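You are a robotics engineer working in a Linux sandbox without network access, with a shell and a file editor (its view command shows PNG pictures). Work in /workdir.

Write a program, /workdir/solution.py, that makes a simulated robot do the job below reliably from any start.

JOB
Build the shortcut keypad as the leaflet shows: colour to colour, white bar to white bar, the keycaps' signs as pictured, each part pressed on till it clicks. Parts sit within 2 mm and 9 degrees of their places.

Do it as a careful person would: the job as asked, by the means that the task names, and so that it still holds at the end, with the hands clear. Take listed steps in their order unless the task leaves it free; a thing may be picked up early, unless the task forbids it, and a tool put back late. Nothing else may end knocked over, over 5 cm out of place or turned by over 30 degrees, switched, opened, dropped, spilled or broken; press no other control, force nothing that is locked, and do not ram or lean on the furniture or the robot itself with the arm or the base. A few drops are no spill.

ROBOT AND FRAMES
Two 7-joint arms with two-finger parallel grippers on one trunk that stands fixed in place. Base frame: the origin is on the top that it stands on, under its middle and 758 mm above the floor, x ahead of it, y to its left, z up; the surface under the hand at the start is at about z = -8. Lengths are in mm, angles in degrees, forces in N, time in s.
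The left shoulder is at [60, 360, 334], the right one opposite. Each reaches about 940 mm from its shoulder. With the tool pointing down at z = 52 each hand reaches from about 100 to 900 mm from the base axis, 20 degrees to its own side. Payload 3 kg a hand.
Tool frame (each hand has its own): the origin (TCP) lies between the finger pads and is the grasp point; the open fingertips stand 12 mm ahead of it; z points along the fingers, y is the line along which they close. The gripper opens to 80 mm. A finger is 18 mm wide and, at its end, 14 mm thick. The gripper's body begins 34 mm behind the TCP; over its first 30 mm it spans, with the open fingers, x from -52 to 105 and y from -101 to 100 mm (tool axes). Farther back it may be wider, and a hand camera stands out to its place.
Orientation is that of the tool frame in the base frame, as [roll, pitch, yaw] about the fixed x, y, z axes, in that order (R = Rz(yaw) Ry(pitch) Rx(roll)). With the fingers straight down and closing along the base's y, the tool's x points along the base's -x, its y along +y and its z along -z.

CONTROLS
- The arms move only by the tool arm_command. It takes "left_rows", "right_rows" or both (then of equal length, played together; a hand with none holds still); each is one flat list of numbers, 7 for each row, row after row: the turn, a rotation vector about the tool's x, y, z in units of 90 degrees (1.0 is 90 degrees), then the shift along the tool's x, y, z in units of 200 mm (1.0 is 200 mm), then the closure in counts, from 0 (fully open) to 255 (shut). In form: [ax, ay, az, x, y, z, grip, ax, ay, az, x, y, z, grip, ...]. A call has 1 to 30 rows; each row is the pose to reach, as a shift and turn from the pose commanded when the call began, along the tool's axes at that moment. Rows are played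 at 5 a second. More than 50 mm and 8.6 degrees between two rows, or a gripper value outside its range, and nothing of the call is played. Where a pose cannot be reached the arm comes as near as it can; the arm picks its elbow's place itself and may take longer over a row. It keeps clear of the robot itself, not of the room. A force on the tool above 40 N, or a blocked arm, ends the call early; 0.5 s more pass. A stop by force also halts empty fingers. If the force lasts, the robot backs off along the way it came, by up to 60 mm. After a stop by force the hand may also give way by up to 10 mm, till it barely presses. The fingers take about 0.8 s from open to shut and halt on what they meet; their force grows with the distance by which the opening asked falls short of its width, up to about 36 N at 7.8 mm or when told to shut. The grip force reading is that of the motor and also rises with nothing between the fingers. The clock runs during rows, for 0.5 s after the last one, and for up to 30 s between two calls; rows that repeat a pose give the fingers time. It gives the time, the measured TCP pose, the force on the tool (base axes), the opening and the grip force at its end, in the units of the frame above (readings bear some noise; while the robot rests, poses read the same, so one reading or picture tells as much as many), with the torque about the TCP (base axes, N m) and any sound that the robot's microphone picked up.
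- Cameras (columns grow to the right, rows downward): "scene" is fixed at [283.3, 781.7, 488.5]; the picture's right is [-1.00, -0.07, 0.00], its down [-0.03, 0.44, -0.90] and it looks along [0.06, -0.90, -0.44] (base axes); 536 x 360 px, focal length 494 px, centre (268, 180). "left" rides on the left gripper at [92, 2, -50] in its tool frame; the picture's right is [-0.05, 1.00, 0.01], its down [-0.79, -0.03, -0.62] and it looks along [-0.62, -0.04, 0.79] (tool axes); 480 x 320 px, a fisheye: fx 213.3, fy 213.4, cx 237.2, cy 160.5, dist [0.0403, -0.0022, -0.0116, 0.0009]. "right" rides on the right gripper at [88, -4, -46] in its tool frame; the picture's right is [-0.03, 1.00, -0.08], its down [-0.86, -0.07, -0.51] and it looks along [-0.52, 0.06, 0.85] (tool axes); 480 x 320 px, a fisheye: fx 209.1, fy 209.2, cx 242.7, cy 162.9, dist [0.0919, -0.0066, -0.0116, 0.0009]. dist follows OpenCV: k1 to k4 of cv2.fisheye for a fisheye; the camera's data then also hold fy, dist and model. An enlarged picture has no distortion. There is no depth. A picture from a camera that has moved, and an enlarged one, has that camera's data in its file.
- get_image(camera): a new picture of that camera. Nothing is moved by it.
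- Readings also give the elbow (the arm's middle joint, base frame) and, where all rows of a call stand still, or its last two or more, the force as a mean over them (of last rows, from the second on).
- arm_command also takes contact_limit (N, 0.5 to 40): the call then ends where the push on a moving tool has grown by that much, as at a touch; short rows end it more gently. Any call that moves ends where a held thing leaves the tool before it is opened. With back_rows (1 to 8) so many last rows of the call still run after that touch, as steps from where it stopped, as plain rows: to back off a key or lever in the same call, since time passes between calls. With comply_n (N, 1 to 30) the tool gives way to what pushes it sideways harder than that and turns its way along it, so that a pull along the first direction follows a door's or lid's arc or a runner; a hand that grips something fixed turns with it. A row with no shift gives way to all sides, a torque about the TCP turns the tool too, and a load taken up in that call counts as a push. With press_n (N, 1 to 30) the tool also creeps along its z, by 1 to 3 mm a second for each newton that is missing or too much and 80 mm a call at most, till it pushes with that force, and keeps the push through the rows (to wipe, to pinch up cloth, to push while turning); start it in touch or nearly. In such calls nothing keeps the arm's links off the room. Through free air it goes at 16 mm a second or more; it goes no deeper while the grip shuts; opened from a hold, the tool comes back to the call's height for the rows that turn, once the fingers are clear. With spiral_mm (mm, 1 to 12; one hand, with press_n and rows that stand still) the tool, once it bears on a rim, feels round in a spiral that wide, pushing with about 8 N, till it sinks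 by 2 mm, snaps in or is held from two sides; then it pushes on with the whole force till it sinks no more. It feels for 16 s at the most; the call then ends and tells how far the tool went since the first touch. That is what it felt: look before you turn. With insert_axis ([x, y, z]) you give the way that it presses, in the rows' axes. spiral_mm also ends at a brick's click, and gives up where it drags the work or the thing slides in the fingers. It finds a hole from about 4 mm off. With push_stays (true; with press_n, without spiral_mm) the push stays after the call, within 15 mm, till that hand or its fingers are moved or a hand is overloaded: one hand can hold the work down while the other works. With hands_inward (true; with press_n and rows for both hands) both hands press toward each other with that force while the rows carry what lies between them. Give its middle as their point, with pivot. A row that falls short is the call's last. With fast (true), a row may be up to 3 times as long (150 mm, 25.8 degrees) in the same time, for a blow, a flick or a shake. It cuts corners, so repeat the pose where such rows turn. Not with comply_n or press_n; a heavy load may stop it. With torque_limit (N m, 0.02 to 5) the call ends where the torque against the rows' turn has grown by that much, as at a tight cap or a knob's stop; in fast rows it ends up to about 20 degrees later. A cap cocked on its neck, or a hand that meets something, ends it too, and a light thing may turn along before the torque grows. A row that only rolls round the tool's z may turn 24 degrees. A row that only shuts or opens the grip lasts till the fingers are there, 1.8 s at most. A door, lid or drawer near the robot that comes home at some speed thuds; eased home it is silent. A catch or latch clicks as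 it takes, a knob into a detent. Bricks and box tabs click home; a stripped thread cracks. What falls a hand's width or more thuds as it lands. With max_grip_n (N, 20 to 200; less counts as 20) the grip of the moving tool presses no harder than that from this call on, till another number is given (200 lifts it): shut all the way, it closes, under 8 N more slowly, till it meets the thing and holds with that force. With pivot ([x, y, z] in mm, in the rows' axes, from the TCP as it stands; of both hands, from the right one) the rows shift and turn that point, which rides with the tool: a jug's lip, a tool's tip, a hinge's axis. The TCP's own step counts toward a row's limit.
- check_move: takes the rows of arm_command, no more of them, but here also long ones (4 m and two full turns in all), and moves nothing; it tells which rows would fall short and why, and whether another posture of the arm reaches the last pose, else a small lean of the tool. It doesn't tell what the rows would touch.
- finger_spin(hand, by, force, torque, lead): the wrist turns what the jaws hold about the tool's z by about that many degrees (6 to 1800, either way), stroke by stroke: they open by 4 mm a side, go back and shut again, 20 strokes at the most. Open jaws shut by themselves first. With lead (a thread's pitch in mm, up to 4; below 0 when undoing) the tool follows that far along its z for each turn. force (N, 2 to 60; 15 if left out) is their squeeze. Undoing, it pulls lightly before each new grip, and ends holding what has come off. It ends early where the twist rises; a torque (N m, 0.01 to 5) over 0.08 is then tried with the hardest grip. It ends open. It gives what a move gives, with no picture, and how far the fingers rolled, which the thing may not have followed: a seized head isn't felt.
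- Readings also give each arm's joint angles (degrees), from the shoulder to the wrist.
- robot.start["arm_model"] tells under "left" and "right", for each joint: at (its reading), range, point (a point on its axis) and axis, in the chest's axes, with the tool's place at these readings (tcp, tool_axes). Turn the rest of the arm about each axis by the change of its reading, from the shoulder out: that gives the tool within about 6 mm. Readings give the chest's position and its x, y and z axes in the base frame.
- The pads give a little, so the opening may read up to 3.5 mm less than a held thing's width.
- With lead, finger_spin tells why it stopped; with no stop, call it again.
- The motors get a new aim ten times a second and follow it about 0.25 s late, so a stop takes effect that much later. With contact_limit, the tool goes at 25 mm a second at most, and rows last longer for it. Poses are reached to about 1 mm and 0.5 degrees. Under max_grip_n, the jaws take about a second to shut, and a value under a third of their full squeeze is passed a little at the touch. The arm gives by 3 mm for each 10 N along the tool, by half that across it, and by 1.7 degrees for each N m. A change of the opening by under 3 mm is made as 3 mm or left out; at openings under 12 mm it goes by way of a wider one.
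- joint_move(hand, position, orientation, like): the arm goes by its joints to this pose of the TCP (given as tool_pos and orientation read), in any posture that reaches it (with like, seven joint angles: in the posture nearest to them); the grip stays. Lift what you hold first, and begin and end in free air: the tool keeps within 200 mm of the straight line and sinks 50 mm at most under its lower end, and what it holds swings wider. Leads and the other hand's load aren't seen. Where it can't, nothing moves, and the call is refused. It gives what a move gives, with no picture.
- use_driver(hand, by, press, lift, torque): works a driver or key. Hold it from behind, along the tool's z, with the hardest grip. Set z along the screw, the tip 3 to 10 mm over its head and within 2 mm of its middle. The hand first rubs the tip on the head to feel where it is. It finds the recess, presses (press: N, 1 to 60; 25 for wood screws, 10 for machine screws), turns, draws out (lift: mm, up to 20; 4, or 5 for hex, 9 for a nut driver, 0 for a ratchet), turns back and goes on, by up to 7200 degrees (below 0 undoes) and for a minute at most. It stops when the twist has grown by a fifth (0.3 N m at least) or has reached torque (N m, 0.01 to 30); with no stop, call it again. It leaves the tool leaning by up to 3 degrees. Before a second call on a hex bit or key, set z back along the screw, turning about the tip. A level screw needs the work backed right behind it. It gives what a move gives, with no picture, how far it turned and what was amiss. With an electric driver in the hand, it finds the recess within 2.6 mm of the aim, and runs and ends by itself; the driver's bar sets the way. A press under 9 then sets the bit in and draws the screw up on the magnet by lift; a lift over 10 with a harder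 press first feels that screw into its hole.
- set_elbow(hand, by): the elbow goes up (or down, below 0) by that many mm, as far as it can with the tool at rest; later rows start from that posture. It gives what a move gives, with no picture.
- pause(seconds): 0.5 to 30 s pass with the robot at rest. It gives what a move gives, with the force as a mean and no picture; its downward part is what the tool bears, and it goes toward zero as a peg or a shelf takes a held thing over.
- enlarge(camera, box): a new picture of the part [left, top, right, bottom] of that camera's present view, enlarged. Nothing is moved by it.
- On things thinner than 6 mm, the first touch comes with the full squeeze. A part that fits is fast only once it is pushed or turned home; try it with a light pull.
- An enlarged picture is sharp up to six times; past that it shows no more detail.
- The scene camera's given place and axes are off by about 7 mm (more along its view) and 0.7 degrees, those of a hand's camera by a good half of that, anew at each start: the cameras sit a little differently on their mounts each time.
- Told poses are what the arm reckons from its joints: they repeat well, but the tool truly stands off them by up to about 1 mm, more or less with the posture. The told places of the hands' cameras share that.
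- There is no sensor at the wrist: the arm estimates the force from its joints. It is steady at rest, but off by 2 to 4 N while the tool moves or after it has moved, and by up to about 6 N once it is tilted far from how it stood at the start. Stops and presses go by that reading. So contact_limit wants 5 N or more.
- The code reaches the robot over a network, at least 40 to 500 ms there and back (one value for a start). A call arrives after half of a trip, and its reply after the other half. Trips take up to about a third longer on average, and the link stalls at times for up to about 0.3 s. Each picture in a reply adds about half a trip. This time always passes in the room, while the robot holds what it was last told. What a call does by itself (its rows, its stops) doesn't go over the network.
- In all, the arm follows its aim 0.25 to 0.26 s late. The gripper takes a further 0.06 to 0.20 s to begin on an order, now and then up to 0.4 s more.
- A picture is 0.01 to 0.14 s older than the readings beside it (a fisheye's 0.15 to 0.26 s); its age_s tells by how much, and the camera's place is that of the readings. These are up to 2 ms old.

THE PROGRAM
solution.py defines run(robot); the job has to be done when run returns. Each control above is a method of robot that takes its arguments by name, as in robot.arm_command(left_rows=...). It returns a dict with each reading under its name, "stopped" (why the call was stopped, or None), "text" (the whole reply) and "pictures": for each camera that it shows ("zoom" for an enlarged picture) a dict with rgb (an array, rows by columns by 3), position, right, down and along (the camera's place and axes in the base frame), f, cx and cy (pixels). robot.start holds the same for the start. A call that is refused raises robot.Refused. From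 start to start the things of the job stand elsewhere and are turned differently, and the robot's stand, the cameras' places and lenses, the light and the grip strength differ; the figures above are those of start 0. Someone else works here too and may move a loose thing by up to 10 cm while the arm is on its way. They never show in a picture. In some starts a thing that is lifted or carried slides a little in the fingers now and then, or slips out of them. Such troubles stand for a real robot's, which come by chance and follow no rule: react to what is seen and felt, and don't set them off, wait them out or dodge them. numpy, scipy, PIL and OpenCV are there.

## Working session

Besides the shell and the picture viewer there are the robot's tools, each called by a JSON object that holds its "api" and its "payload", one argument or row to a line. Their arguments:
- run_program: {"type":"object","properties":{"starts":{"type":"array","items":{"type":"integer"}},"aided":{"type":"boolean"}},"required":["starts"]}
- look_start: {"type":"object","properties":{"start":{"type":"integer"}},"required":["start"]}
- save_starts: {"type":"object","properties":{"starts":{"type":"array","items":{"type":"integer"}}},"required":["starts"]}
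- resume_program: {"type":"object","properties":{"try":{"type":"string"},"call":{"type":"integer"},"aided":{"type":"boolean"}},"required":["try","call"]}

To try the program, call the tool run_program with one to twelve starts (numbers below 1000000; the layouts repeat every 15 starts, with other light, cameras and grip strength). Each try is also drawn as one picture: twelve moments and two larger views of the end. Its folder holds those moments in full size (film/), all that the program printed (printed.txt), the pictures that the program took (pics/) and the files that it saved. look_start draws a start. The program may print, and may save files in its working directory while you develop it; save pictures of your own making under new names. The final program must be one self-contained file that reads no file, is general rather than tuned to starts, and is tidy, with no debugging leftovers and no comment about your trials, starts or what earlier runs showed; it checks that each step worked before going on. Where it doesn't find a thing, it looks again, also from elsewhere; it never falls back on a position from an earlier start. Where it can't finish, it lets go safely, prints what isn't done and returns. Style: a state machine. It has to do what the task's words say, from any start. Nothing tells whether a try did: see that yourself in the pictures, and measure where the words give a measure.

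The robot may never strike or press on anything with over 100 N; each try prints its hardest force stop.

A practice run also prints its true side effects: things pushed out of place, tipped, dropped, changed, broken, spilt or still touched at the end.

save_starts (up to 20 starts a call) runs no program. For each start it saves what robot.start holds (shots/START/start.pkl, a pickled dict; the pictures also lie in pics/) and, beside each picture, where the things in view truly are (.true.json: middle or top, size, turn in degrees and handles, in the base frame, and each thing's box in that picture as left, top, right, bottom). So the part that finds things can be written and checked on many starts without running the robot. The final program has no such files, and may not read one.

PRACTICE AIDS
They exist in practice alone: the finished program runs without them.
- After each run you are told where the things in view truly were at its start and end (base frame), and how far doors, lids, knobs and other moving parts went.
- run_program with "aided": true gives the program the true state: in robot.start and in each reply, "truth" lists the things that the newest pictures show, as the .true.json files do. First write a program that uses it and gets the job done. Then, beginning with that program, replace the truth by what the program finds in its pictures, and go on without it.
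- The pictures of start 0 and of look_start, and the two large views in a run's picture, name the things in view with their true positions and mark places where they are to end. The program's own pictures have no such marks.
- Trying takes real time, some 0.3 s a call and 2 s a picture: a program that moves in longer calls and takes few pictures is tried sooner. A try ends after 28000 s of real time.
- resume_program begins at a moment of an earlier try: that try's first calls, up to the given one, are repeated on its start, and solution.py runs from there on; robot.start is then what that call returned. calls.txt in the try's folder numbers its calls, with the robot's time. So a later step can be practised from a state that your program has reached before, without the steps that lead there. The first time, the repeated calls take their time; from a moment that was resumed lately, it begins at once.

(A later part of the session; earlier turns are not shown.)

```bash
cd /workdir && cat src/d_*.py src/e_*.py
```

```text
# ---------------------------------------------------------------- pictures and model fitting

GLARE = 200  # next to anything this bright, an edge counts whatever its colours


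def camera_pose(picture):
    left, _, right = np.linalg.svd(np.array([picture["right"], picture["down"], picture["along"]], float).T)
    pose = frame(picture["position"])
    pose[:3, :3] = left @ right
    return pose


class Mount:
    """Where a hand's camera sits on the tool: as told, and as calibrated."""

    def __init__(self, told):
        self.told = told
        self.true = told.copy()
        self.calibrated = False


class View:
    """An enlarged, and so undistorted, picture of a hand's camera."""

    def __init__(self, picture, mount, gap):
        self.rgb = np.ascontiguousarray(picture["rgb"], np.uint8)
        self.f = picture["f"]
        self.centre = np.array([picture["cx"], picture["cy"]]) - 0.5
        self.size = np.array(self.rgb.shape[1::-1])
        self.mount, self.gap = mount, gap
        self.tool = camera_pose(picture) @ inv(mount.told)
        self.log = np.log(self.rgb.astype(np.float32) + np.float32(6 + 0.15 * self.rgb.mean()))

    @property
    def camera(self):
        return self.tool @ self.mount.true

    def pixels(self, local):
        return local[..., :2] / np.maximum(local[..., 2:], 1.0) * self.f + self.centre

    def project(self, points):
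        return self.pixels(apply(inv(self.camera), points))

    def on_level(self, pixels, z):
        """Where the rays through these pixels meet the height z."""
        flat = (np.asarray(pixels, float) - self.centre) / self.f
        camera = self.camera
        rays = np.concatenate([flat, np.ones_like(flat[..., :1])], -1) @ camera[:3, :3].T
        return camera[:3, 3] + rays * (z - camera[2, 3]) / np.minimum(rays[..., 2:], -1e-3)

    def sample(self, image, pixels):
        columns, rows = np.clip(np.rint(pixels), 0, self.size - 1).astype(int).T
        return image[rows, columns]

    def shows(self, pixels, margin=3):
        return ((pixels > margin) & (pixels < self.size - 1 - margin)).all(-1)


def hidden(points, eye, solids):
    """Which points lie behind one of the convex solids, seen from the eye."""
    behind = np.zeros(len(points), bool)
    for walls in solids:
        start = points @ walls[:, :3].T + walls[:, 3] + 0.1
        rise = walls[:, :3] @ eye + walls[:, 3] + 0.1 - start
        meets = -start / np.where(abs(rise) < 1e-9, 1e-9, rise)
        behind |= np.where(rise < 0, meets, 0).max(1, initial=0) < np.where(rise >= 0, meets, 1).min(1, initial=1)
    return behind


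class Outline:
    """The edge points of a shape that a view shows; poses are in the camera's frame."""

    def __init__(self, view, shape, pose, blockers=()):
        table, eye = shape.table, inv(pose)[:3, 3]
        sight = unit(eye - table[:, :3])
        first, second = (table[:, 9:12] * sight).sum(1) > 0.03, (table[:, 12:15] * sight).sum(1) > 0.03
        keep = (first != second) | (first & (table[:, 17] > 0))
        keep[keep] = ~hidden(table[keep, :3], eye, shape.solids)
        for other, other_pose in blockers:
            back = inv(other_pose)
            keep[keep] = ~hidden(apply(back @ pose, table[keep, :3]), back[:3, 3], other.solids)
        self.unhidden = int(keep.sum())
        keep[keep] = view.shows(view.pixels(apply(pose, table[keep, :3])))
        table, sight, rim = table[keep], sight[keep], (first != second)[keep]
        across = unit(np.cross(table[:, 3:6], sight))
        across *= np.sign((across * table[:, 6:9]).sum(1))[:, None]
        bulge = np.where(rim[:, None], -across, unit(table[:, 9:12] + table[:, 12:15]))
        self.view = view
        self.points = table[:, :3] + bulge * table[:, 16:17]
        self.tint = table[:, 15].astype(int)
        self.tints = shape.tints
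        self.pixels = self.at(pose)
        along = unit(view.pixels(apply(pose, self.points + 0.1 * table[:, 3:6])) - self.pixels)
        normals = along[:, ::-1] * (1, -1)
        inward = view.pixels(apply(pose, self.points + 0.1 * across)) - self.pixels
        self.normals = normals * np.sign((normals * inward).sum(1))[:, None]
        depth = apply(pose, self.points)[:, 2].mean() if len(table) else pose[2, 3]
        self.px_per_mm = view.f / max(depth, 20.0)

    def at(self, pose):
        return self.view.pixels(apply(pose, self.points))

    def snap(self, reach):
        """Looks across each edge, up to reach pixels, for the picture's own edge."""
        if not len(self.points):
            self.targets, self.found = self.pixels, np.zeros(0, bool)
            return
        steps = np.arange(-np.ceil(reach) - 4, np.ceil(reach) + 4.1, 0.5)
        along = self.normals[:, ::-1] * (1, -1)
        profile = 0
        for side in np.linspace(-1, 1, 7) * np.clip(0.4 * self.px_per_mm, 1, 4):
            grid = ((self.pixels + side * along)[:, None] + steps[:, None] * self.normals[:, None]).astype(np.float32)
            profile = profile + cv2.remap(self.view.log, grid, None, cv2.INTER_LINEAR, borderMode=cv2.BORDER_REPLICATE)
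        slope = gaussian_filter1d(profile, 2.0, axis=1, order=1) * (2 / 7)
        wanted = np.array([contrasts(*t).T if t else np.zeros((3, 2)) for t in self.tints])[self.tint]
        steep = norm(slope, axis=2)
        tinted = (self.tint > 0) & (self.view.sample(self.view.rgb, self.pixels + steps[0] * self.normals).min(1) < GLARE)
        strength = np.sqrt(steep * np.where(tinted[:, None], (slope @ wanted).max(2).clip(0), steep))
        middle, inner = strength[:, 1:-1], steps[1:-1]
        peaks = (middle >= strength[:, :-2]) & (middle >= strength[:, 2:]) & (abs(inner) <= reach)
        merit = peaks * middle ** 0.7 * np.exp(-0.7 * (inner / reach) ** 2)
        k, rows = merit.argmax(1) + 1, np.arange(len(merit))
        before, top, after = strength[rows, k - 1], strength[rows, k], strength[rows, k + 1]
        offset = steps[k] + 0.25 * np.clip((before - after) / np.minimum(before - 2 * top + after, -1e-9), -1, 1)
        self.targets = self.pixels + offset[:, None] * self.normals
        self.found = peaks[rows, k - 1] & (top > 0.025)

    def errors(self, pose):
        return ((self.at(pose) - self.targets) * self.normals).sum(1)[self.found]

    def agreement(self, pose):
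        """The share of the edge points that lie on an edge of the picture; small marks weigh more."""
        close = abs(self.errors(pose)) < max(0.8, 0.2 * self.px_per_mm)
        weights = np.maximum(np.bincount(self.tint), 10.0)[self.tint] ** -0.7
        return weights[self.found][close].sum() / max(weights.sum(), 2)

    def chroma(self, colour):
        """The colour that the picture has just inside the edges of this paint."""
        painted = np.array([tint is not None and tint[0] == colour for tint in self.tints])[self.tint]
        inside = (self.pixels + 1.2 * self.px_per_mm * self.normals)[painted]
        return np.median(self.view.sample(self.view.log, inside) @ CHROMA, axis=0) if len(inside) else np.zeros(2)


def refine(terms, poses_of, start, spread, reaches=(1.0, 0.6, 0.4, 0.4), centre=None):
    """Moves the parameters till the shapes' edges lie on the pictures' edges.

    terms: (view, shape, blockers); poses_of(parameters) gives each term's pose in its camera's frame;
    spread: how far each parameter is expected to lie from centre (zero if left out).
    Gives the parameters and each term's agreement.
    """
    x, spread = np.array(start, float), np.asarray(spread, float)
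    centre = np.zeros(len(x)) if centre is None else centre
    for reach in reaches:
        outlines = [Outline(view, shape, pose, blockers) for (view, shape, blockers), pose in zip(terms, poses_of(x))]
        noise, tolerance = [], []
        for outline in outlines:
            pixels = max(reach * outline.px_per_mm, 1.5 + reach)
            outline.snap(pixels)
            noise += [max(0.7, 0.12 * outline.px_per_mm)] * outline.found.sum()
            tolerance += [pixels / 4] * outline.found.sum()

        def errors(at):
            return np.concatenate([outline.errors(pose) for outline, pose in zip(outlines, poses_of(at))])

        now = errors(x)
        slopes = np.array([(errors(x + 1e-3 * step) - now) / 1e-3 for step in np.eye(len(x))]).T
        change = np.zeros(len(x))
        for _ in range(6):
            weight = 1 / (1 + ((now + slopes @ change) / tolerance) ** 2) ** 2 / np.square(noise)
            change = -np.linalg.solve(slopes.T * weight @ slopes + np.diag(spread ** -2),
                                      slopes.T @ (weight * now) + (x - centre) / spread ** 2)
        x += change
    return x, [outline.agreement(pose) for outline, pose in zip(outlines, poses_of(x))]


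def edge_maps(image, tints):
    """For each tint and each of 16 directions, how much of an edge each pixel has (0 to 1)."""
    image = cv2.GaussianBlur(image, (0, 0), 0.7)
    gx, gy = cv2.Sobel(image, cv2.CV_32F, 1, 0, scale=0.125), cv2.Sobel(image, cv2.CV_32F, 0, 1, scale=0.125)
    maps = np.zeros((len(tints), 16) + image.shape[:2], np.float32)
    for i, tint in enumerate(tints):
        wanted = contrasts(*tint)[0].astype(np.float32) if tint else None
        dx, dy = (gx @ wanted, gy @ wanted) if tint else (gx, gy)
        slopes = [dx * float(np.cos(k * np.pi / 8)) + dy * float(np.sin(k * np.pi / 8)) for k in range(8)]
        slopes = slopes + [-s for s in slopes] if tint else [norm(s, axis=2) for s in slopes] * 2
        for k in range(16):
            excess = np.maximum(slopes[k] - abs(slopes[(k + 4) % 16]), 0)
            maps[i, k] = excess / (excess + 0.08)
    return maps


def search(view, shape, guesses, reach, grain, blockers=()):
    """Slides each guessed pose (camera frame) over the picture, up to reach mm in steps of grain mm.

    Gives (score, index of the guess, shift in pixels), best first.
    """
    outlines = [Outline(view, shape, guess, blockers) for guess in guesses]
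    seen = [outline for outline in outlines if len(outline.points) >= 8]
    if not seen:
        return []
    shrink = max(1.0, grain * seen[0].px_per_mm)
    half = int(np.ceil(reach * seen[0].px_per_mm / shrink))
    every = np.vstack([outline.pixels for outline in seen])
    corner = every.min(0) - (half + 2) * shrink
    extent = np.ceil((every.max(0) - corner) / shrink).astype(int) + half + 3
    warp = np.array([[shrink, 0, corner[0]], [0, shrink, corner[1]]])
    image = cv2.warpAffine(cv2.GaussianBlur(view.log, (0, 0), 0.4 * shrink), warp, (int(extent[0]), int(extent[1])),
                           flags=cv2.INTER_LINEAR | cv2.WARP_INVERSE_MAP, borderMode=cv2.BORDER_REPLICATE)
    windows = sliding_window_view(edge_maps(image, shape.tints), (2 * half + 1,) * 2, axis=(2, 3))
    results = []
    for index, outline in enumerate(outlines):
        if len(outline.points) < 8:
            continue
        some = np.unique(np.linspace(0, len(outline.points) - 1, 160).astype(int))
        cell = np.rint((outline.pixels[some] - corner) / shrink).astype(int) - half
        way = np.rint(bearing(outline.normals[some].T) / 22.5).astype(int) % 16
        votes = windows[outline.tint[some], way, cell[:, 1], cell[:, 0]].mean(0)
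        row, column = np.unravel_index(votes.argmax(), votes.shape)
        results.append((float(votes[row, column]), index, (np.array([column, row]) - half) * shrink))
    return sorted(results, key=lambda result: -result[0])



# ---------------------------------------------------------------- spotting things from far

def blurred(image, sigma):
    return cv2.GaussianBlur(image, (0, 0), sigma)


class TopView:
    """A view redrawn as seen from straight above, true to size at the height z."""

    GRAIN = 2.0

    def __init__(self, view, z):
        middle = view.on_level(view.size / 2, z)[:2]
        corners = view.on_level(view.size * oblong(1, 1, 0, 0.5, 0.5)[:, :2], z)[:, :2].clip(middle - 350, middle + 350)
        x, y = np.meshgrid(*(np.arange(low, high, self.GRAIN) for low, high in zip(corners.min(0), corners.max(0))))
        self.places = np.dstack([x, y, np.full_like(x, z)])
        pixels = view.project(self.places).astype(np.float32)
        smooth = blurred(view.log, 0.4 * self.GRAIN * view.f / (view.camera[2, 3] - z))
        self.log = cv2.remap(smooth, pixels, None, cv2.INTER_LINEAR, borderMode=cv2.BORDER_REPLICATE)
        self.chroma = self.log @ CHROMA - np.median(view.log @ CHROMA, axis=(0, 1)).clip(-0.12, 0.08)
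        self.valid = view.shows(pixels)

    def moved(self, image, offset):
        """At each place, what the image holds this far (mm) from it."""
        warp = np.c_[np.eye(2), -np.rint(offset[:2] / self.GRAIN)]
        return cv2.warpAffine(image, warp, image.shape[1::-1], flags=cv2.INTER_NEAREST, borderMode=cv2.BORDER_REPLICATE)

    def peaks(self, score, least):
        score = (score * self.valid).astype(np.float32)
        return list(zip(*np.nonzero((score >= cv2.dilate(score, np.ones((15, 15)))) & (score > least))))

    def cases(self):
        """(score, pose) wherever the six colours lie as on the case."""
        wanted = np.array([unit(chroma_of(colour)) for colour in SOCKETS])
        wanted = ((wanted - wanted.mean(0)) / norm(wanted - wanted.mean(0))).astype(np.float32)
        chroma, yaws, scores = blurred(self.chroma, 6 / self.GRAIN), range(0, 360, 5), []
        for yaw in yaws:
            seen = np.array([self.moved(chroma, apply(upright((0, 0, 0), yaw), (*xy, 0))) for xy in SOCKETS.values()])
            seen -= seen.mean(0)
            scores.append(np.einsum("kijc,kc->ij", seen, wanted) / np.sqrt(np.einsum("kijc,kijc->ij", seen, seen) + 0.02))
        best, which = np.max(scores, 0), np.argmax(scores, 0)
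        return [(best[at], upright(self.places[at], yaws[which[at]])) for at in self.peaks(best, 0.55)]

    def parts(self, part):
        """(score, pose) wherever a patch of the part's colour and size stands out."""
        chroma = blurred(self.chroma, 3 / self.GRAIN)
        log = blurred(self.log - 0.85 * self.log.mean(2, keepdims=True), 2.5 / self.GRAIN)
        if part.colour:
            paint = chroma_of(part.colour)
            likeness = np.exp(-(chroma @ (unit(paint)[::-1] * (1, -1)) / 0.17) ** 2)
            likeness *= np.clip(chroma @ paint / (0.8 * paint @ paint), 0, 1) ** 2
        else:
            likeness = np.exp(-(norm(chroma - (-0.03, -0.06), axis=2) / 0.2) ** 2)
        steps = [norm(self.moved(log, offset) - log, axis=2) for offset in disc(part.extent[0] / 2 + 6, 0, sides=12)]
        apart = np.sort(steps, axis=0)[:8].mean(0)
        score = likeness * apart / (apart + 0.25)
        return [(score[at], frame(self.places[at])) for at in self.peaks(score, 0.08)]


def densest(spots, near):
    """The middle of the strongest cluster of (score, pose); those far from the point near count less."""
    places = np.array([near] + [pose[:3, 3] for _, pose in spots])
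    weights = np.array([0.01] + [score for score, _ in spots]) / (1 + (norm(places - near, axis=1) / 350) ** 4)
    middle = places[((norm(places[:, None] - places, axis=2) < 110) @ weights ** 2).argmax()]
    for _ in range(2):
        middle = np.average(places, 0, weights * (norm(places - middle, axis=1) < 125))
    return middle


def stereo_points(views):
    """Points on the edges of whatever stands about, by matching views from different places."""
    greys, masks = [], []
    for view in views:
        grey = blurred(view.log.mean(2), 0.8)
        greys.append(grey - blurred(grey, 3))
        mask = np.ones(grey.shape, np.uint8)
        corners = view.pixels(apply(inv(view.mount.true), finger_shape(view.gap).corners))
        for finger in np.split(corners.clip(-5000, 5000).astype(np.int32), 2):
            cv2.fillConvexPoly(mask, cv2.convexHull(finger), 0)
        masks.append(cv2.erode(mask, np.ones((15, 15))))
    clouds = []
    for view, grey, mask in zip(views, greys, masks):
        texture, eye = blurred(grey ** 2, 2.5), view.camera[2, 3]
        heights = eye - 1 / np.linspace(1 / (eye + 50), 1 / (0.35 * eye), 200)
        square, costs = view.size / 2 + oblong(100, 100, 0)[:, :2], []
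        for z in heights:
            misfits = []
            for other, other_grey, other_mask in zip(views, greys, masks):
                if other is not view:
                    warp = cv2.getPerspectiveTransform(np.float32(other.project(view.on_level(square, z))), np.float32(square))
                    seen = cv2.warpPerspective(np.where(other_mask, other_grey, 3), warp, grey.shape[::-1], borderValue=3)
                    misfits.append(np.minimum(blurred((seen - grey) ** 2, 2.5) / (texture + 1e-6), 1))
            costs.append(np.uint8(255 * (np.sum(misfits, 0) - np.max(misfits, 0)) / (len(misfits) - 1)))
        rows, columns = np.nonzero((mask > 0) & (texture > 0.007 ** 2))
        costs = np.array([cost[rows, columns] for cost in costs]).T
        best = costs.argmin(1)
        rival = np.where(abs(np.arange(len(heights)) - best[:, None]) > 4, costs, 255).min(1)
        sure = (costs.min(1) < 64) & (costs.min(1) < 0.4 * rival)
        clouds.append(view.on_level(np.c_[columns, rows][sure], heights[best[sure], None]))
    points = np.vstack(clouds)
    witnesses = sum(cKDTree(cloud).query(points)[0] < 4 for cloud in clouds if len(cloud))
    return np.unique(np.rint(points[witnesses >= 2] / 3), axis=0) * 3
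```

```bash
cd /workdir && cat src/f_*.py src/g_*.py
```

```text
# ---------------------------------------------------------------- arms

DOWN = np.diag([-1.0, 1.0, -1.0, 1.0])
FINGERTIP = 12.0
WRIST = 207.0
STIFFNESS = 3.3


def tool_pose(position, heading, tilt=0.0):
    """Fingers down, the camera looking toward heading; a tilt turns its look further down."""
    return upright(position, heading) @ frame(turn=(0, tilt, 0)) @ DOWN


class Trouble(Exception):
    """A step did not work out."""


class Arm:
    def __init__(self, robot, side):
        self.robot, self.side = robot, side
        self.reading = robot.start
        model = robot.start["arm_model"][side]
        self.root = np.add(robot.start["chest position"], model["point"][0])
        self.shoulder = self.root[:2]
        self.root_sense, self.wrist_sense = np.sign(model["axis"])[[0, 6], 2]
        self.easy_heading = np.mean(model["range"][6]) * self.wrist_sense
        self.lens = robot.start["pictures"][side]
        self.mount = Mount(inv(self.pose) @ camera_pose(self.lens))
        self.opening = self.gap
        self.clicked = self.holding = False

    @property
    def pose(self):
        pose = frame(self.reading[self.side + "_tool_pos"])
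        pose[:3, :3] = Rotation.from_euler("xyz", self.reading[self.side + "_orientation"], degrees=True).as_matrix()
        return pose

    @property
    def gap(self):
        return self.reading[self.side + "_finger_gap"]

    @property
    def joints(self):
        return np.array(self.reading[self.side + "_joint angles"], float)

    @property
    def wound(self):
        return abs(self.joints[2]) > 25

    @property
    def force(self):
        return np.array(self.reading[self.side + "_wrist_force"])

    def radius(self, point):
        return norm(point[..., :2] - self.shoulder, axis=-1)

    def handy(self, point):
        """The nearest place (x, y) over which the hand can rise and turn freely."""
        return self.shoulder + unit(point[:2] - self.shoulder) * np.clip(self.radius(point), 330, 600)

    def slack(self, tool):
        """By how much (mm) this pose lies within reach, neither too near the shoulder nor too far from it."""
        x, y, z = apply(inv(tool), self.root) + (0, 0, WRIST)
        return min(norm((x, y, z * (1.57 if z < 0 else 1.2))) - 258, 660 - np.hypot(np.hypot(x, y) - 88, z))

    def twist(self, pose):
        """How far the wrist is turned from the middle of its range at this pose."""
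        return wrap(yaw_of(pose @ DOWN) - bearing(pose[:2, 3] - self.shoulder) - self.easy_heading)

    def path(self, *stations, step=35.0, turn=8.0):
        """Poses from here through the stations, within the wrist's range and clear of the arm's own foot."""
        twist = self.joints[6] * self.wrist_sense - self.easy_heading
        ends, poses = [], []
        for pose in (self.pose,) + stations:
            change = wrap(self.twist(pose) - twist)
            twist = self.twist(pose) if ends and abs(change) > 20 else twist + change
            heading = bearing(pose[:2, 3] - self.shoulder) + self.easy_heading + twist
            ends.append(np.r_[pose[:3, 3], heading, turn_of(upright((0, 0, 0), -heading) @ pose @ DOWN)])
        for start, end in zip(ends, ends[1:]):
            span = end - start
            count = int(max(norm(span[:3]) / step, norm(span[3:]) / turn)) + 1
            closest = min(self.radius(start), self.radius(end), 300)
            for now in start + np.outer(np.arange(1, count + 1) / count, span):
                now[:2] = self.shoulder + unit(now[:2] - self.shoulder) * max(self.radius(now), closest)
                poses.append(upright(now[:3], now[3]) @ frame(turn=now[4:]) @ DOWN)
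        return poses

    def rows(self, poses):
        back, closure = inv(self.pose), round(255 * (1 - np.clip(self.opening, 0, 80) / 80))
        numbers, last = [], np.zeros(3)
        for step in back @ np.array(poses):
            turn = turn_of(step)
            last = min(turn, turn - 360 * unit(turn), key=lambda either: norm(either - last))
            numbers += [float(v) for v in (*last / 90, *step[:3, 3] / 200, closure)]
        return {self.side + "_rows": numbers}

    def note(self, reading):
        self.reading = reading
        self.clicked |= any(word in str(reading.get("heard")) for word in ("snap", "click"))
        self.holding &= self.gap > self.opening + 0.5 and "left the tool" not in str(reading["stopped"])

    def play(self, poses, **options):
        """Plays the poses as rows; gives the reason if they were stopped."""
        for first in range(0, len(poses) - 1, 29):
            self.note(self.robot.arm_command(**self.rows(poses[first:first + 30]), **options))
            if self.reading["stopped"]:
                break
        return self.reading["stopped"]

    def reaches(self, *stations):
        """Whether the arm can pass through these poses from where it is."""
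        poses = self.path(*stations)
        try:
            return "short" not in self.robot.check_move(**self.rows(poses[::-(len(poses) // 30 + 1)][::-1]))["text"]
        except self.robot.Refused:
            return False

    def go(self, *stations, step=35.0, slack=4):
        """Moves through free air by way of these poses and settles at the last, within slack mm and degrees."""
        goal = stations[-1]
        for way in (stations, (goal,)):
            stopped = self.play(self.path(*way, goal, step=step))
            if stopped:
                raise Trouble(stopped)
            if alike(self.pose, goal, slack, slack):
                return
            if not alike(self.pose, goal, 20, 10):
                break
        raise Trouble("the arm fell short of its pose")

    def outward(self):
        """From the shoulder to the wrist, as seen from above."""
        return apply(self.pose, (0, 0, -WRIST))[:2] - self.shoulder

    def raise_elbow(self):
        """Brings the elbow back up if it has swung out to the side."""
        elbow = self.reading[self.side + "_elbow"][:2] - self.shoulder
        if abs(elbow @ (unit(self.outward())[::-1] * (1, -1))) > 80:
            with suppress(self.robot.Refused):
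                self.note(self.robot.set_elbow(hand=self.side, by=300))

    def unwind(self):
        """Brings the upper arm back in line, as long turns of the hand wind it round; the tool sways a little."""
        self.raise_elbow()
        for _ in range(2):
            like = self.joints
            like[[0, 2, 4]] = self.root_sense * bearing(self.outward()), 0, 0
            if self.wound:
                with suppress(self.robot.Refused):
                    self.note(self.robot.joint_move(hand=self.side, position=self.reading[self.side + "_tool_pos"],
                                                    orientation=self.reading[self.side + "_orientation"], like=like.tolist()))

    def centre(self, goal, tolerance):
        """Brings the tool right over the goal by little hops, as the motors ignore smaller moves."""
        for _ in range(3):
            if norm((self.pose - goal)[:2, 3]) < tolerance:
                break
            over = at_height(goal, self.pose[2, 3])
            self.go(raised(over, 2), over)

    def rise(self, by, step=None, give=False, **options):
        """Goes up (or down) in short rows, giving way to a push from the side if told so; gives the reason of a stop."""
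        aside = 0.1 * max(norm(self.force[:2]) - 3, 0) * unit(self.force[:2]) * give
        end = frame((*aside, by)) @ self.pose
        return self.play(self.path(end, end, step=step or max(1.0, abs(by) / 8)), **options)

    def feel(self):
        """Feels round for the way in, and pushes in lightly."""
        self.play([self.pose] * 6, press_n=12, spiral_mm=2, insert_axis=[float(v) for v in -self.pose[2, :3]])

    def press(self, force, lowest):
        """Pushes straight down, harder by steps, till something clicks or this force or height is reached."""
        for _ in range(11):
            missing = force - self.force[2]
            if self.clicked or missing < 2 or self.pose[2, 3] < lowest:
                break
            if self.rise(-np.clip(missing, 4, 7) / STIFFNESS, give=True):
                break

    def ease(self):
        """Takes the push off."""
        for _ in range(3):
            if self.force[2] > 5:
                self.rise((self.force[2] - 1) / STIFFNESS)

    def open(self, opening):
        self.opening, self.holding = opening, False
        self.play([self.pose] * 2)

    def grip(self, width):
        """Closes no further than a firm hold takes, so that nothing is squeezed out of the fingers."""
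        self.open(0.79 * width)
        self.holding = self.opening + 0.8 < self.gap < width + 2

    def look(self, points):
        """An enlarged picture that shows these points."""
        local = apply(inv(self.pose @ self.mount.true), points)
        local[:, 2] = np.maximum(local[:, 2], 0.5 * norm(local[:, :2], axis=1))
        lens, size = self.lens, np.array(self.lens["rgb"].shape[1::-1])
        matrix = np.array([[lens["f"], 0, lens["cx"]], [0, lens["fy"], lens["cy"]], [0, 0, 1]])
        pixels = cv2.fisheye.projectPoints(local[None], np.zeros(3), np.zeros(3), matrix,
                                           np.array(lens["dist"], float))[0][0]
        low = np.clip(pixels.min(0), 0, size - 40)
        high = np.clip(pixels.max(0), low + 40, size)
        reply = self.robot.enlarge(camera=self.side, box=[int(v) for v in (*low, *high)])
        return View(reply["pictures"]["zoom"], self.mount, self.gap)

    def aimed(self, target, distance, heading, tilt):
        """The tool pose at which the camera looks at the target from this distance."""
        camera = tool_pose((0, 0, 0), heading, tilt) @ self.mount.true
        return tool_pose(target - camera[:3, 3] - distance * camera[:3, 2], heading, tilt)

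    def park(self):
        """Goes high over the shoulder, out of the other arm's way."""
        parked = tool_pose((self.shoulder[0] + 150, self.shoulder[1], 700), 0)
        if not alike(self.pose, parked, 60, 60):
            high = tool_pose((*self.handy(self.pose[:3, 3]), 520), yaw_of(self.pose @ DOWN))
            for station in (high, parked):
                self.go(station, slack=100)
                self.unwind()


# ---------------------------------------------------------------- what is known of the desk

SURE, CLEAR = 0.5, 0.75
STANDING = (5, 5, 3, 0.1, 0.1, 10)
LOOSE = (5, 5, 5, 3, 3, 5)


def best(fits):
    return max(fits, key=lambda fit: fit[1])


class Bench:
    def __init__(self):
        self.case = Thing("case", case_shape())
        self.parts = leaflet_steps()
        self.size = 1.0
        self.level = 15.0
        self.touched = False
        self.room = np.zeros((0, 3))
        self.decoys = []
        self.paints = {colour: chroma_of(colour) for colour in SOCKETS}

    def points(self, pose, nominal):
        return apply(pose, np.multiply(nominal, self.size))

    def centre(self, thing):
        return self.points(thing.pose, thing.middle)

    def seat(self, part):
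        return self.case.pose @ frame(part.seat * self.size)

    def hub(self):
        """The middle of the work."""
        places = np.array([self.centre(thing) for thing in self.parts + [self.case]])
        return (places.min(0) + places.max(0)) / 2

    def place_case(self, pose):
        self.case.pose, self.case.found = upright(pose[:3, 3], yaw_of(pose)), True
        for part in self.parts:
            if part.seated:
                part.pose = self.seat(part)

    def seen(self, view, pose):
        return inv(view.camera) @ pose @ scaled(self.size)

    def blockers(self, view, thing):
        """The fingers and the other parts in the view."""
        others = [part for part in self.parts if part.found and part is not thing
                  and view.shows(view.project(self.centre(part)), -250)]
        return [(finger_shape(view.gap), inv(view.mount.true))] + [(p.shape, self.seen(view, p.pose)) for p in others]

    def settle(self, view, thing, guess, spread, reaches=(1.2, 0.7, 0.4, 0.4)):
        """The pose near the guess that fits the view, and how well (0 to 1)."""
        spread = np.array(spread, float)
        if thing is not self.case and thing.round:
            spread[5] = 0.01
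        x, (agreement,) = refine([(view, thing.shape, self.blockers(view, thing))],
                                 lambda x: [self.seen(view, guess @ frame(x[:3], x[3:]))], np.zeros(6), spread, reaches)
        return guess @ frame(x[:3], x[3:]), agreement

    def find(self, view, thing, guesses, reach, spread, tries=1, grain=0.7):
        """Like settle, for the best of many guesses that may be up to reach mm off; a tie goes to the first guess."""
        ranked = search(view, thing.shape, [self.seen(view, guess) for guess in guesses], reach, grain,
                        self.blockers(view, thing))
        starts = []
        for _, index, shift in ranked:
            if len(starts) < tries and not any(alike(guesses[index], start, np.inf, 40) for start in starts):
                middle = self.points(guesses[index], thing.shape.table[:, :3].mean(0))
                starts.append(frame(view.on_level(view.project(middle) + shift, middle[2]) - middle) @ guesses[index])
        fits = [self.settle(view, thing, start, spread, (1.7 * grain, grain, 0.5, 0.4)) for start in starts]
        fits.append(self.settle(view, thing, guesses[0], spread, (0.7, 0.5, 0.4)))
        return max(fits, key=lambda fit: fit[1] + 0.04 * alike(fit[0], guesses[0], np.inf, 20))

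    def levelled(self, view, thing, pose, by):
        """The pose moved along the line of sight till it is higher by this much."""
        middle = self.points(pose, thing.shape.table[:, :3].mean(0))
        sight = middle - view.camera[:3, 3]
        return frame(sight * by / sight[2]) @ pose

    def fathom(self, view, part, pose, spread):
        """Settles the part from several distances, as its outline tells that least."""
        return best(self.settle(view, part, self.levelled(view, part, pose, by), spread, (0.8, 0.6, 0.4, 0.4))
                    for by in (0, -0.8, 0.8, -1.8, 1.8))

    def find_standing(self, view, part, turns, reach):
        """The part near its last pose, on whichever level it stands."""
        fits, floors = [], self.level + self.size * np.array(FLOORS)
        for z in (part.pose[2, 3], *floors):
            if not fits or best(fits)[1] < CLEAR:
                fits.append(self.find(view, part, [at_height(spun(part.pose, turn), z) for turn in turns], reach, STANDING, 4))
        pose, agreement = self.fathom(view, part, best(fits)[0], STANDING)
        error = min(floors - pose[2, 3], key=abs)
        pose = self.levelled(view, part, pose, error * (abs(error) < 1.8))
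        return upright(pose[:3, 3], yaw_of(pose)), agreement

    def find_held(self, view, part, held):
        """The part in the fingers, in which it may have slid and swung from its pose held."""
        fits = [self.settle(view, part, view.tool @ held, LOOSE)]
        if fits[0][1] < CLEAR + 0.1:
            pads = frame((0, 0, FINGERTIP - 2))
            fits += [self.settle(view, part, view.tool @ pads @ frame((x, 0, z), (0, swing, 0)) @ inv(pads) @ held, LOOSE)
                     for x in (-4, -2, 0, 2, 4) for z in (0, 2.5) for swing in (-18, -9, 0, 9, 18)]
        return self.fathom(view, part, best(fits)[0], LOOSE)

    def off_colour(self, view, part, pose):
        """What it costs the fit that the hue at this pose is not that of the part's socket."""
        if not part.colour:
            return 0
        chroma = Outline(view, part.shape, self.seen(view, pose), self.blockers(view, part)).chroma(part.colour)
        wanted = self.paints[part.colour]
        return (norm(chroma - wanted * np.clip(chroma @ wanted / (wanted @ wanted), 0.4, 2)) / 0.6) ** 2

    def give_up_place(self, part):
        part.found = False
        self.decoys.append(part.pose)

    def doubt(self, part, pose):
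        """What it costs a sighting to lie far from where the part should be, or where one has proved false."""
        return (norm((pose[:3, 3] - part.expected)[:2]) / 400) ** 2 + 0.1 * sum(alike(pose, d, 12, 180) for d in self.decoys)

    def share_out(self, parts, sightings):
        """Gives each of the parts a place of its own from the sightings, (part, merit, pose), where there is one."""
        taken = [other.pose for other in self.parts if other.found and other not in parts]
        places, merits, poses = [], np.zeros((len(parts), len(sightings))), {}
        for part, merit, pose in sorted(sightings, key=lambda sighting: sighting[1]):
            if not any(alike(pose, other, 10, 180) for other in taken):
                column = next((k for k, place in enumerate(places) if alike(place, pose, 10, 180)), len(places))
                places[column:column + 1] = [pose]
                merits[parts.index(part), column], poses[part, column] = merit, pose
        columns = dict(zip(*linear_sum_assignment(-merits)))
        for row, part in enumerate(parts):
            part.found = (part, columns.get(row)) in poses
            part.pose = poses.get((part, columns.get(row)), part.pose)

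    def find_case(self, view, guess, reach, yaws):
        """The case near a rough guess, whatever its distance."""
        sight = guess[:3, 3] - view.camera[:3, 3]
        guesses = [frame(sight * farther) @ spun(guess, yaw) for yaw in yaws for farther in np.linspace(-0.12, 0.12, 9)]
        pose, _ = self.find(view, self.case, guesses, reach, (20, 20, 20, 0.5, 0.5, 5), grain=1.2)
        return self.settle(view, self.case, pose, (20, 20, 20, 1, 1, 5))

    def track_case(self, view, reach):
        """Updates the case, and with it the camera's height, from a close view; it is lost if it isn't within reach mm."""
        pose, agreement = self.find(view, self.case, [at_height(self.case.pose, self.level)], reach, (3, 3, 0.15, 0.02, 0.02, 2))
        if agreement < SURE:
            self.case.found = False
            raise Trouble("the case is not where it was")
        drift = 0.4 * np.clip(pose[2, 3] - self.level, -0.5, 0.5)
        view.mount.true = raised(view.mount.true, drift)
        self.place_case(raised(pose, -drift))

    def calibrate(self, mount, sightings):
        """Finds the camera's true mount and the case's pose and size from (view, the case in that camera's frame)."""
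        views, guess, sample = [view for view, _ in sightings], self.case.pose, self.case.shape.table[::10, :3]
        spread = np.r_[4, 4, 4, 0.5, 0.5, 0.5, 15, 15, 15, 9, 5, [0.3, 0.3, 0.3, 0.05, 0.05, 0.05] * len(views)]

        def poses_of(x):
            case = guess @ upright(x[6:9], x[9]) @ scaled(1 + x[10] / 100)
            return [inv(view.tool @ frame(play[:3], play[3:]) @ mount.told @ frame(x[:3], x[3:6])) @ case
                    for view, play in zip(views, x[11:].reshape(-1, 6))]

        def misfit(x):
            offsets = [view.pixels(apply(pose, sample)) - view.pixels(apply(sighted, sample))
                       for pose, (view, sighted) in zip(poses_of(x), sightings)]
            return np.r_[3 * np.ravel(offsets), x / spread]

        x = least_squares(misfit, np.zeros(len(spread)), x_scale=spread, max_nfev=20).x
        terms = [(view, self.case.shape, self.blockers(view, self.case)) for view in views]
        x, agreements = refine(terms, poses_of, x, spread, (0.6, 0.4))
        if min(agreements) < 0.8 * SURE or abs(x[11:]).max() > 1.5:
            raise Trouble("the views of the case disagree")
        mount.true, mount.calibrated = mount.told @ frame(x[:3], x[3:6]), True
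        self.size = 1 + x[10] / 100
        self.place_case(guess @ upright(x[6:9], x[9]))
        outlines = [Outline(view, shape, pose, blockers) for (view, shape, blockers), pose in zip(terms, poses_of(x))]
        if self.touched:
            felt, self.level = self.level, self.case.pose[2, 3]
            self.correct_height(mount, felt - self.level)
        else:
            self.level = self.case.pose[2, 3]
            self.paints = {colour: np.median([outline.chroma(colour) for outline in outlines], 0) for colour in SOCKETS}

    def correct_height(self, mount, error):
        mount.true = raised(mount.true, -error)
        self.level += error
        self.place_case(raised(self.case.pose, error))

    def stand_off(self, view, part, pose):
        """How far a part seen at this pose has yet to go into its seat; None if it hasn't entered it."""
        seat = self.seat(part)
        middle = self.points(pose, part.middle)
        sight, offset = unit(middle - view.camera[:3, 3]), middle - self.points(seat, part.middle)
        offset -= sight * np.clip(offset[:2] @ sight[:2] / (sight[:2] @ sight[:2]), -2.5, 2.5)
        turn = inv(seat) @ pose
        turned = max(tilt_of(turn), 0 if part.round else abs(wrap(yaw_of(turn), part.period)))
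        return offset[2] if norm(offset[:2]) < 1.2 and turned < 8 and offset[2] < part.entry else None
```

```bash
cd /workdir && cat src/h_*.py
```

```text
# ---------------------------------------------------------------- planning

# Boxes in the tool's frame around the gripper's body, the camera and the wrist.
HAND = np.array([[[-45, -102, -200], [32, 102, -34]], [[20, -22, -200], [120, 22, -38]], [[-60, -85, -400], [85, 85, -110]]])
# How near the robot lets the tool come to its mast, by the angle between the mast and the tool's heading.
KEEP_OFF = np.array([[0, 35, 50, 70, 90, 110, 132, 152, 180], [83, 85, 103, 123, 131, 127, 104, 127, 137]])
HEADROOM = 25.0
LEAN = 12.0
ARM_CHANGE, UNSAFE = 6.0, 50.0

# grasp: the tool's pose in the part's frame. A plan ends on the seat, turned by yaw, or else at a resting place.
Plan = namedtuple("Plan", "cost arm part grasp yaw rest")
# A tool pose that has failed: those within the angle of it cost more from then on.
Mishap = namedtuple("Mishap", "arm tool angle cost")


def clearance(tool, boxes, points):
    """The least distance of the points from boxes that ride on the tool; below zero inside."""
    local = apply(inv(tool), points)[:, None]
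    beyond = np.maximum(boxes[:, 0] - local, local - boxes[:, 1])
    return (norm(beyond.clip(0), axis=2) + beyond.max(2).clip(max=0)).min(initial=99)


def strain(radius):
    """What it costs an arm to work at this distance from its shoulder."""
    return (max(290 - radius, 0) / 50) ** 2 + (max(radius - 680, 0) / 40) ** 2


class Planner:
    def __init__(self, bench, arms):
        self.bench, self.arms = bench, arms
        self.mishaps = []
        self.tray = None

    def width(self, part, grasp):
        return np.ptp(part.shape.corners @ grasp[:3, 1]) * self.bench.size + 2 * part.shape.table[:, 16].max()

    def finger_room(self, part, pose, grasp):
        """The opening for this grasp, and the room that it leaves between the fingers and other things."""
        bench, tool, shut = self.bench, pose @ grasp, self.width(part, grasp) / 2
        near = [other for other in bench.parts if other is not part and other.found and alike(other.pose, pose, 80, 180)]
        points = np.vstack([bench.points(other.pose, other.shape.table[:, :3]) for other in near]
                           + [bench.points(bench.case.pose, CASE_RIM)])
        points = points[points[:, 2] > apply(tool, oblong(18, 18, FINGERTIP))[:, 2].min()]
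        for margin in (4.5, 3.2, 2.0):
            half = shut + margin
            fingers = np.array([[[-9, shut, -60], [9, half + 14, 12]], [[-9, -half - 14, -60], [9, -shut, 12]],
                                [[-12, -half - 32, -60], [12, half + 32, -14]]])
            room = clearance(tool, fingers, points)
            if room > margin - 1:
                break
        return 2 * half, room

    def hand_room(self, tool):
        room = self.bench.room
        return clearance(tool, HAND, room[norm(room[:, :2] - tool[:2, 3], axis=1) < 260])

    def body_room(self, tool):
        """How far the hand is from where the robot stops it, at its mast and at the thicker feet of its arms."""
        posts = np.array([(0, 0)] + [arm.shoulder for arm in self.arms])
        toward = posts - apply(tool, [(0, 0, -50), (0, 0, -150)])[:, None, :2]
        return (norm(toward, axis=2) - (0, 74, 74) - np.interp(abs(wrap(bearing(toward.T).T - yaw_of(tool @ DOWN))), *KEEP_OFF)).min()

    def reach_cost(self, arm, tool):
        """How awkward this pose of the tool, and the one over it, is for the arm."""
        slack = arm.slack(at_height(tool, self.bench.level + HEADROOM + 19))
        cost = sum((max(25 - margin, 0) / 14) ** 2 + 10 * (margin < 2) for margin in (slack, self.body_room(tool)))
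        cost += 0.6 * (arm.twist(tool) / 150) ** 8 + max(1.5 * tool[2, 0], -4 * tool[2, 0])
        return cost + sum(m.cost for m in self.mishaps if m.arm is arm and alike(tool, m.tool, 12, m.angle))

    def cost(self, arm, part, pose, grasp):
        """How awkward it is to hold the part at this pose with this grasp."""
        tool = pose @ grasp
        cost = self.reach_cost(arm, tool)
        if cost > UNSAFE:
            return cost
        cost += (max(3 - self.finger_room(part, pose, grasp)[1], 0) / 1.5) ** 3
        room = self.hand_room(tool)
        return cost + (max(30 - room, 0) / 14) ** 3 + UNSAFE * (room < 0)

    def grasps(self, part):
        """Upright and leaning grasps. Pads flat on a keycap's slopes would shoot it out, so upright ones take its corners."""
        grasps = []
        for heading in range(0, 360, min(part.period, 90)):
            hold = upright((0, 0, part.hold * self.bench.size), heading)
            grasps += [hold @ tool_pose((0, 0, FINGERTIP), turn) for turn in ((-37, 37) if part.kind == "keycap" else (0,))]
            grasps += [hold @ tool_pose((way * part.tip, 0, 0), 0, way * LEAN) @ frame((way * 9, 0, -FINGERTIP)) for way in (1, -1)]
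        return grasps

    def endings(self, arm, part, grasp):
        """(cost, yaw) of the best way to seat the part with this grasp."""
        seat, endings = self.bench.seat(part), []
        for yaw in range(0, 360, part.period):
            ahead = apply(inv(spun(seat, yaw) @ grasp), self.bench.points(self.bench.case.pose, (0, -20, 0)))
            blind = max(-ahead[0], 0) / 60
            endings.append((self.cost(arm, part, spun(seat, yaw), grasp) + blind ** 2, yaw))
        return min(endings)

    def free_spots(self, part):
        """Places among the parts' first ones that lie far from all others."""
        others = np.array([other.pose[:3, 3] for other in self.bench.parts if other is not part])
        room = np.minimum(cKDTree(others[:, :2]).query(self.tray[:, :2])[0], 50)
        room -= 0.05 * norm(self.tray - self.tray.mean(0), axis=1)
        spots = []
        for spot in self.tray[np.argsort(-room)]:
            if len(spots) < 5 and all(norm(spot - other) > 30 for other in spots):
                spots.append(spot)
        return spots

    def resting_place(self, arm, part, grasp):
        now = yaw_of(arm.pose @ inv(grasp))
        rests = [upright(spot, now + yaw) for spot in self.free_spots(part)[:3] for yaw in range(0, 360, 45)]
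        return min(rests, key=lambda rest: round(self.cost(arm, part, rest, grasp)))

    def lay_out_tray(self):
        """Notes the flat stretch on which the parts stand, but for the display's holder."""
        display, *places = [part.pose[:3, 3] for part in self.bench.parts if part.found or part.kind == "display"]
        z = np.median(places, axis=0)[2]
        places = np.array([place[:2] for place in places if abs(place[2] - z) < 8])
        grid = np.array(list(itertools.product(*(np.arange(a, b, 4.0) for a, b in zip(places.min(0), places.max(0))))))
        walls = ConvexHull(places).equations
        grid = grid[((grid @ walls[:, :2].T + walls[:, 2]).max(1) < -8) & (norm(grid - display[:2], axis=1) > 60)]
        self.tray = np.c_[grid, np.full(len(grid), z)]

    def plans(self, part, working):
        """Ways to seat the part straight away, and ways to stand it somewhere handier first."""
        options = [(arm, grasp) for arm in self.arms for grasp in self.grasps(part)]
        picks = [self.cost(arm, part, part.pose, grasp) + ARM_CHANGE * (arm is not working) for arm, grasp in options]
        endings = [self.endings(arm, part, grasp) for arm, grasp in options]
        direct = [Plan(pick + cost, arm, part, grasp, yaw, None)
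                  for (arm, grasp), pick, (cost, yaw) in zip(options, picks, endings)]
        if min(plan.cost for plan in direct) < min(picks) + min(endings)[0] + 3 and min(picks) < 6:
            return direct, []
        relays = []
        for spot, yaw in itertools.product(self.free_spots(part), range(0, part.period, 30)):
            rest = upright(spot, yaw)
            there = [self.cost(arm, part, rest, grasp) for arm, grasp in options]
            for (arm, grasp), pick, drop in zip(options, picks, there):
                onward = min(again + cost + ARM_CHANGE * (other is not arm)
                             for (other, _), again, (cost, _) in zip(options, there, endings))
                relays.append(Plan(3 + pick + drop + onward, arm, part, grasp, None, rest))
        return direct, relays

    def clearing(self, part, working):
        """Ways to move the part's nearest neighbour away, each with what the part then costs."""
        loose = [other for other in self.bench.parts if other is not part and other.found and not other.seated]
        other = min(loose, key=lambda other: norm(other.pose[:3, 3] - part.pose[:3, 3]), default=None)
        if other is None or not alike(other.pose, part.pose, 45, 180):
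            return []
        other.found = False
        onward = min(plan.cost for plans in self.plans(part, working) for plan in plans)
        other.found = True
        picks = [(self.cost(working, other, other.pose, grasp), grasp) for grasp in self.grasps(other)]
        rests = [upright(spot, yaw) for spot in self.free_spots(other) for yaw in range(0, 360, 45)
                 if norm(spot - part.pose[:3, 3]) > 45]
        pick, grasp = min(picks, key=lambda pick: pick[0])
        return [Plan(4 + pick + self.cost(working, other, rest, grasp) + onward, working, other, grasp, None, rest)
                for rest in rests]

    def best(self, part, working):
        direct, relays = self.plans(part, working)
        return min(direct + relays + (self.clearing(part, working) if relays else []), key=lambda plan: plan.cost)

    def case_shift(self):
        """How far the case has to slide so that no seat lies too close to an arm's foot."""
        away = min((self.bench.seat(part)[:2, 3] - arm.shoulder for part in self.bench.parts for arm in self.arms), key=norm)
        return np.r_[unit(away) * max(176 - norm(away), 0), 0]

    def case_handle(self, arm):
        """The best way to take hold of the case: by a part that sits, or by a shaft in place of its knob."""
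        bench = self.bench
        handles = [part for part in bench.parts if part.round or part.seated and part.kind != "keycap"]
        return min((Plan(self.cost(arm, part, bench.seat(part), grasp), arm, part, grasp, 0, None)
                    for part in handles for grasp in self.grasps(part)), key=lambda plan: plan.cost)

    def route(self, arm, goal, floor):
        """Stations to the goal that keep the tool over the floor height and the hand off what stands about."""
        start = arm.pose
        enough, routes = min(22, self.hand_room(start), self.hand_room(goal)) - 2, []
        detours = [[]] + [[arm.handy(place)] for place in (self.bench.hub(), start[:3, 3], goal[:3, 3])]
        for extra, detour in itertools.product((0, 60, 140, 300), detours):
            up, over = (at_height(pose, max(pose[2, 3], floor + extra)) for pose in (start, goal))
            between = [frame((*(place - pose[:2, 3]), 0)) @ pose for place in detour for pose in (up, over)]
            stations = [up, up] * bool(up[2, 3] > start[2, 3] + 1) + between + [over, over, goal]
            room = min(self.hand_room(pose) for pose in arm.path(*stations))
            if room >= enough and arm.reaches(*stations):
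                return stations
            if min(enough, 0) < room < enough:
                routes.append((room, stations))
        return next((stations for _, stations in sorted(routes, key=lambda r: -r[0]) if arm.reaches(*stations)), None)
```

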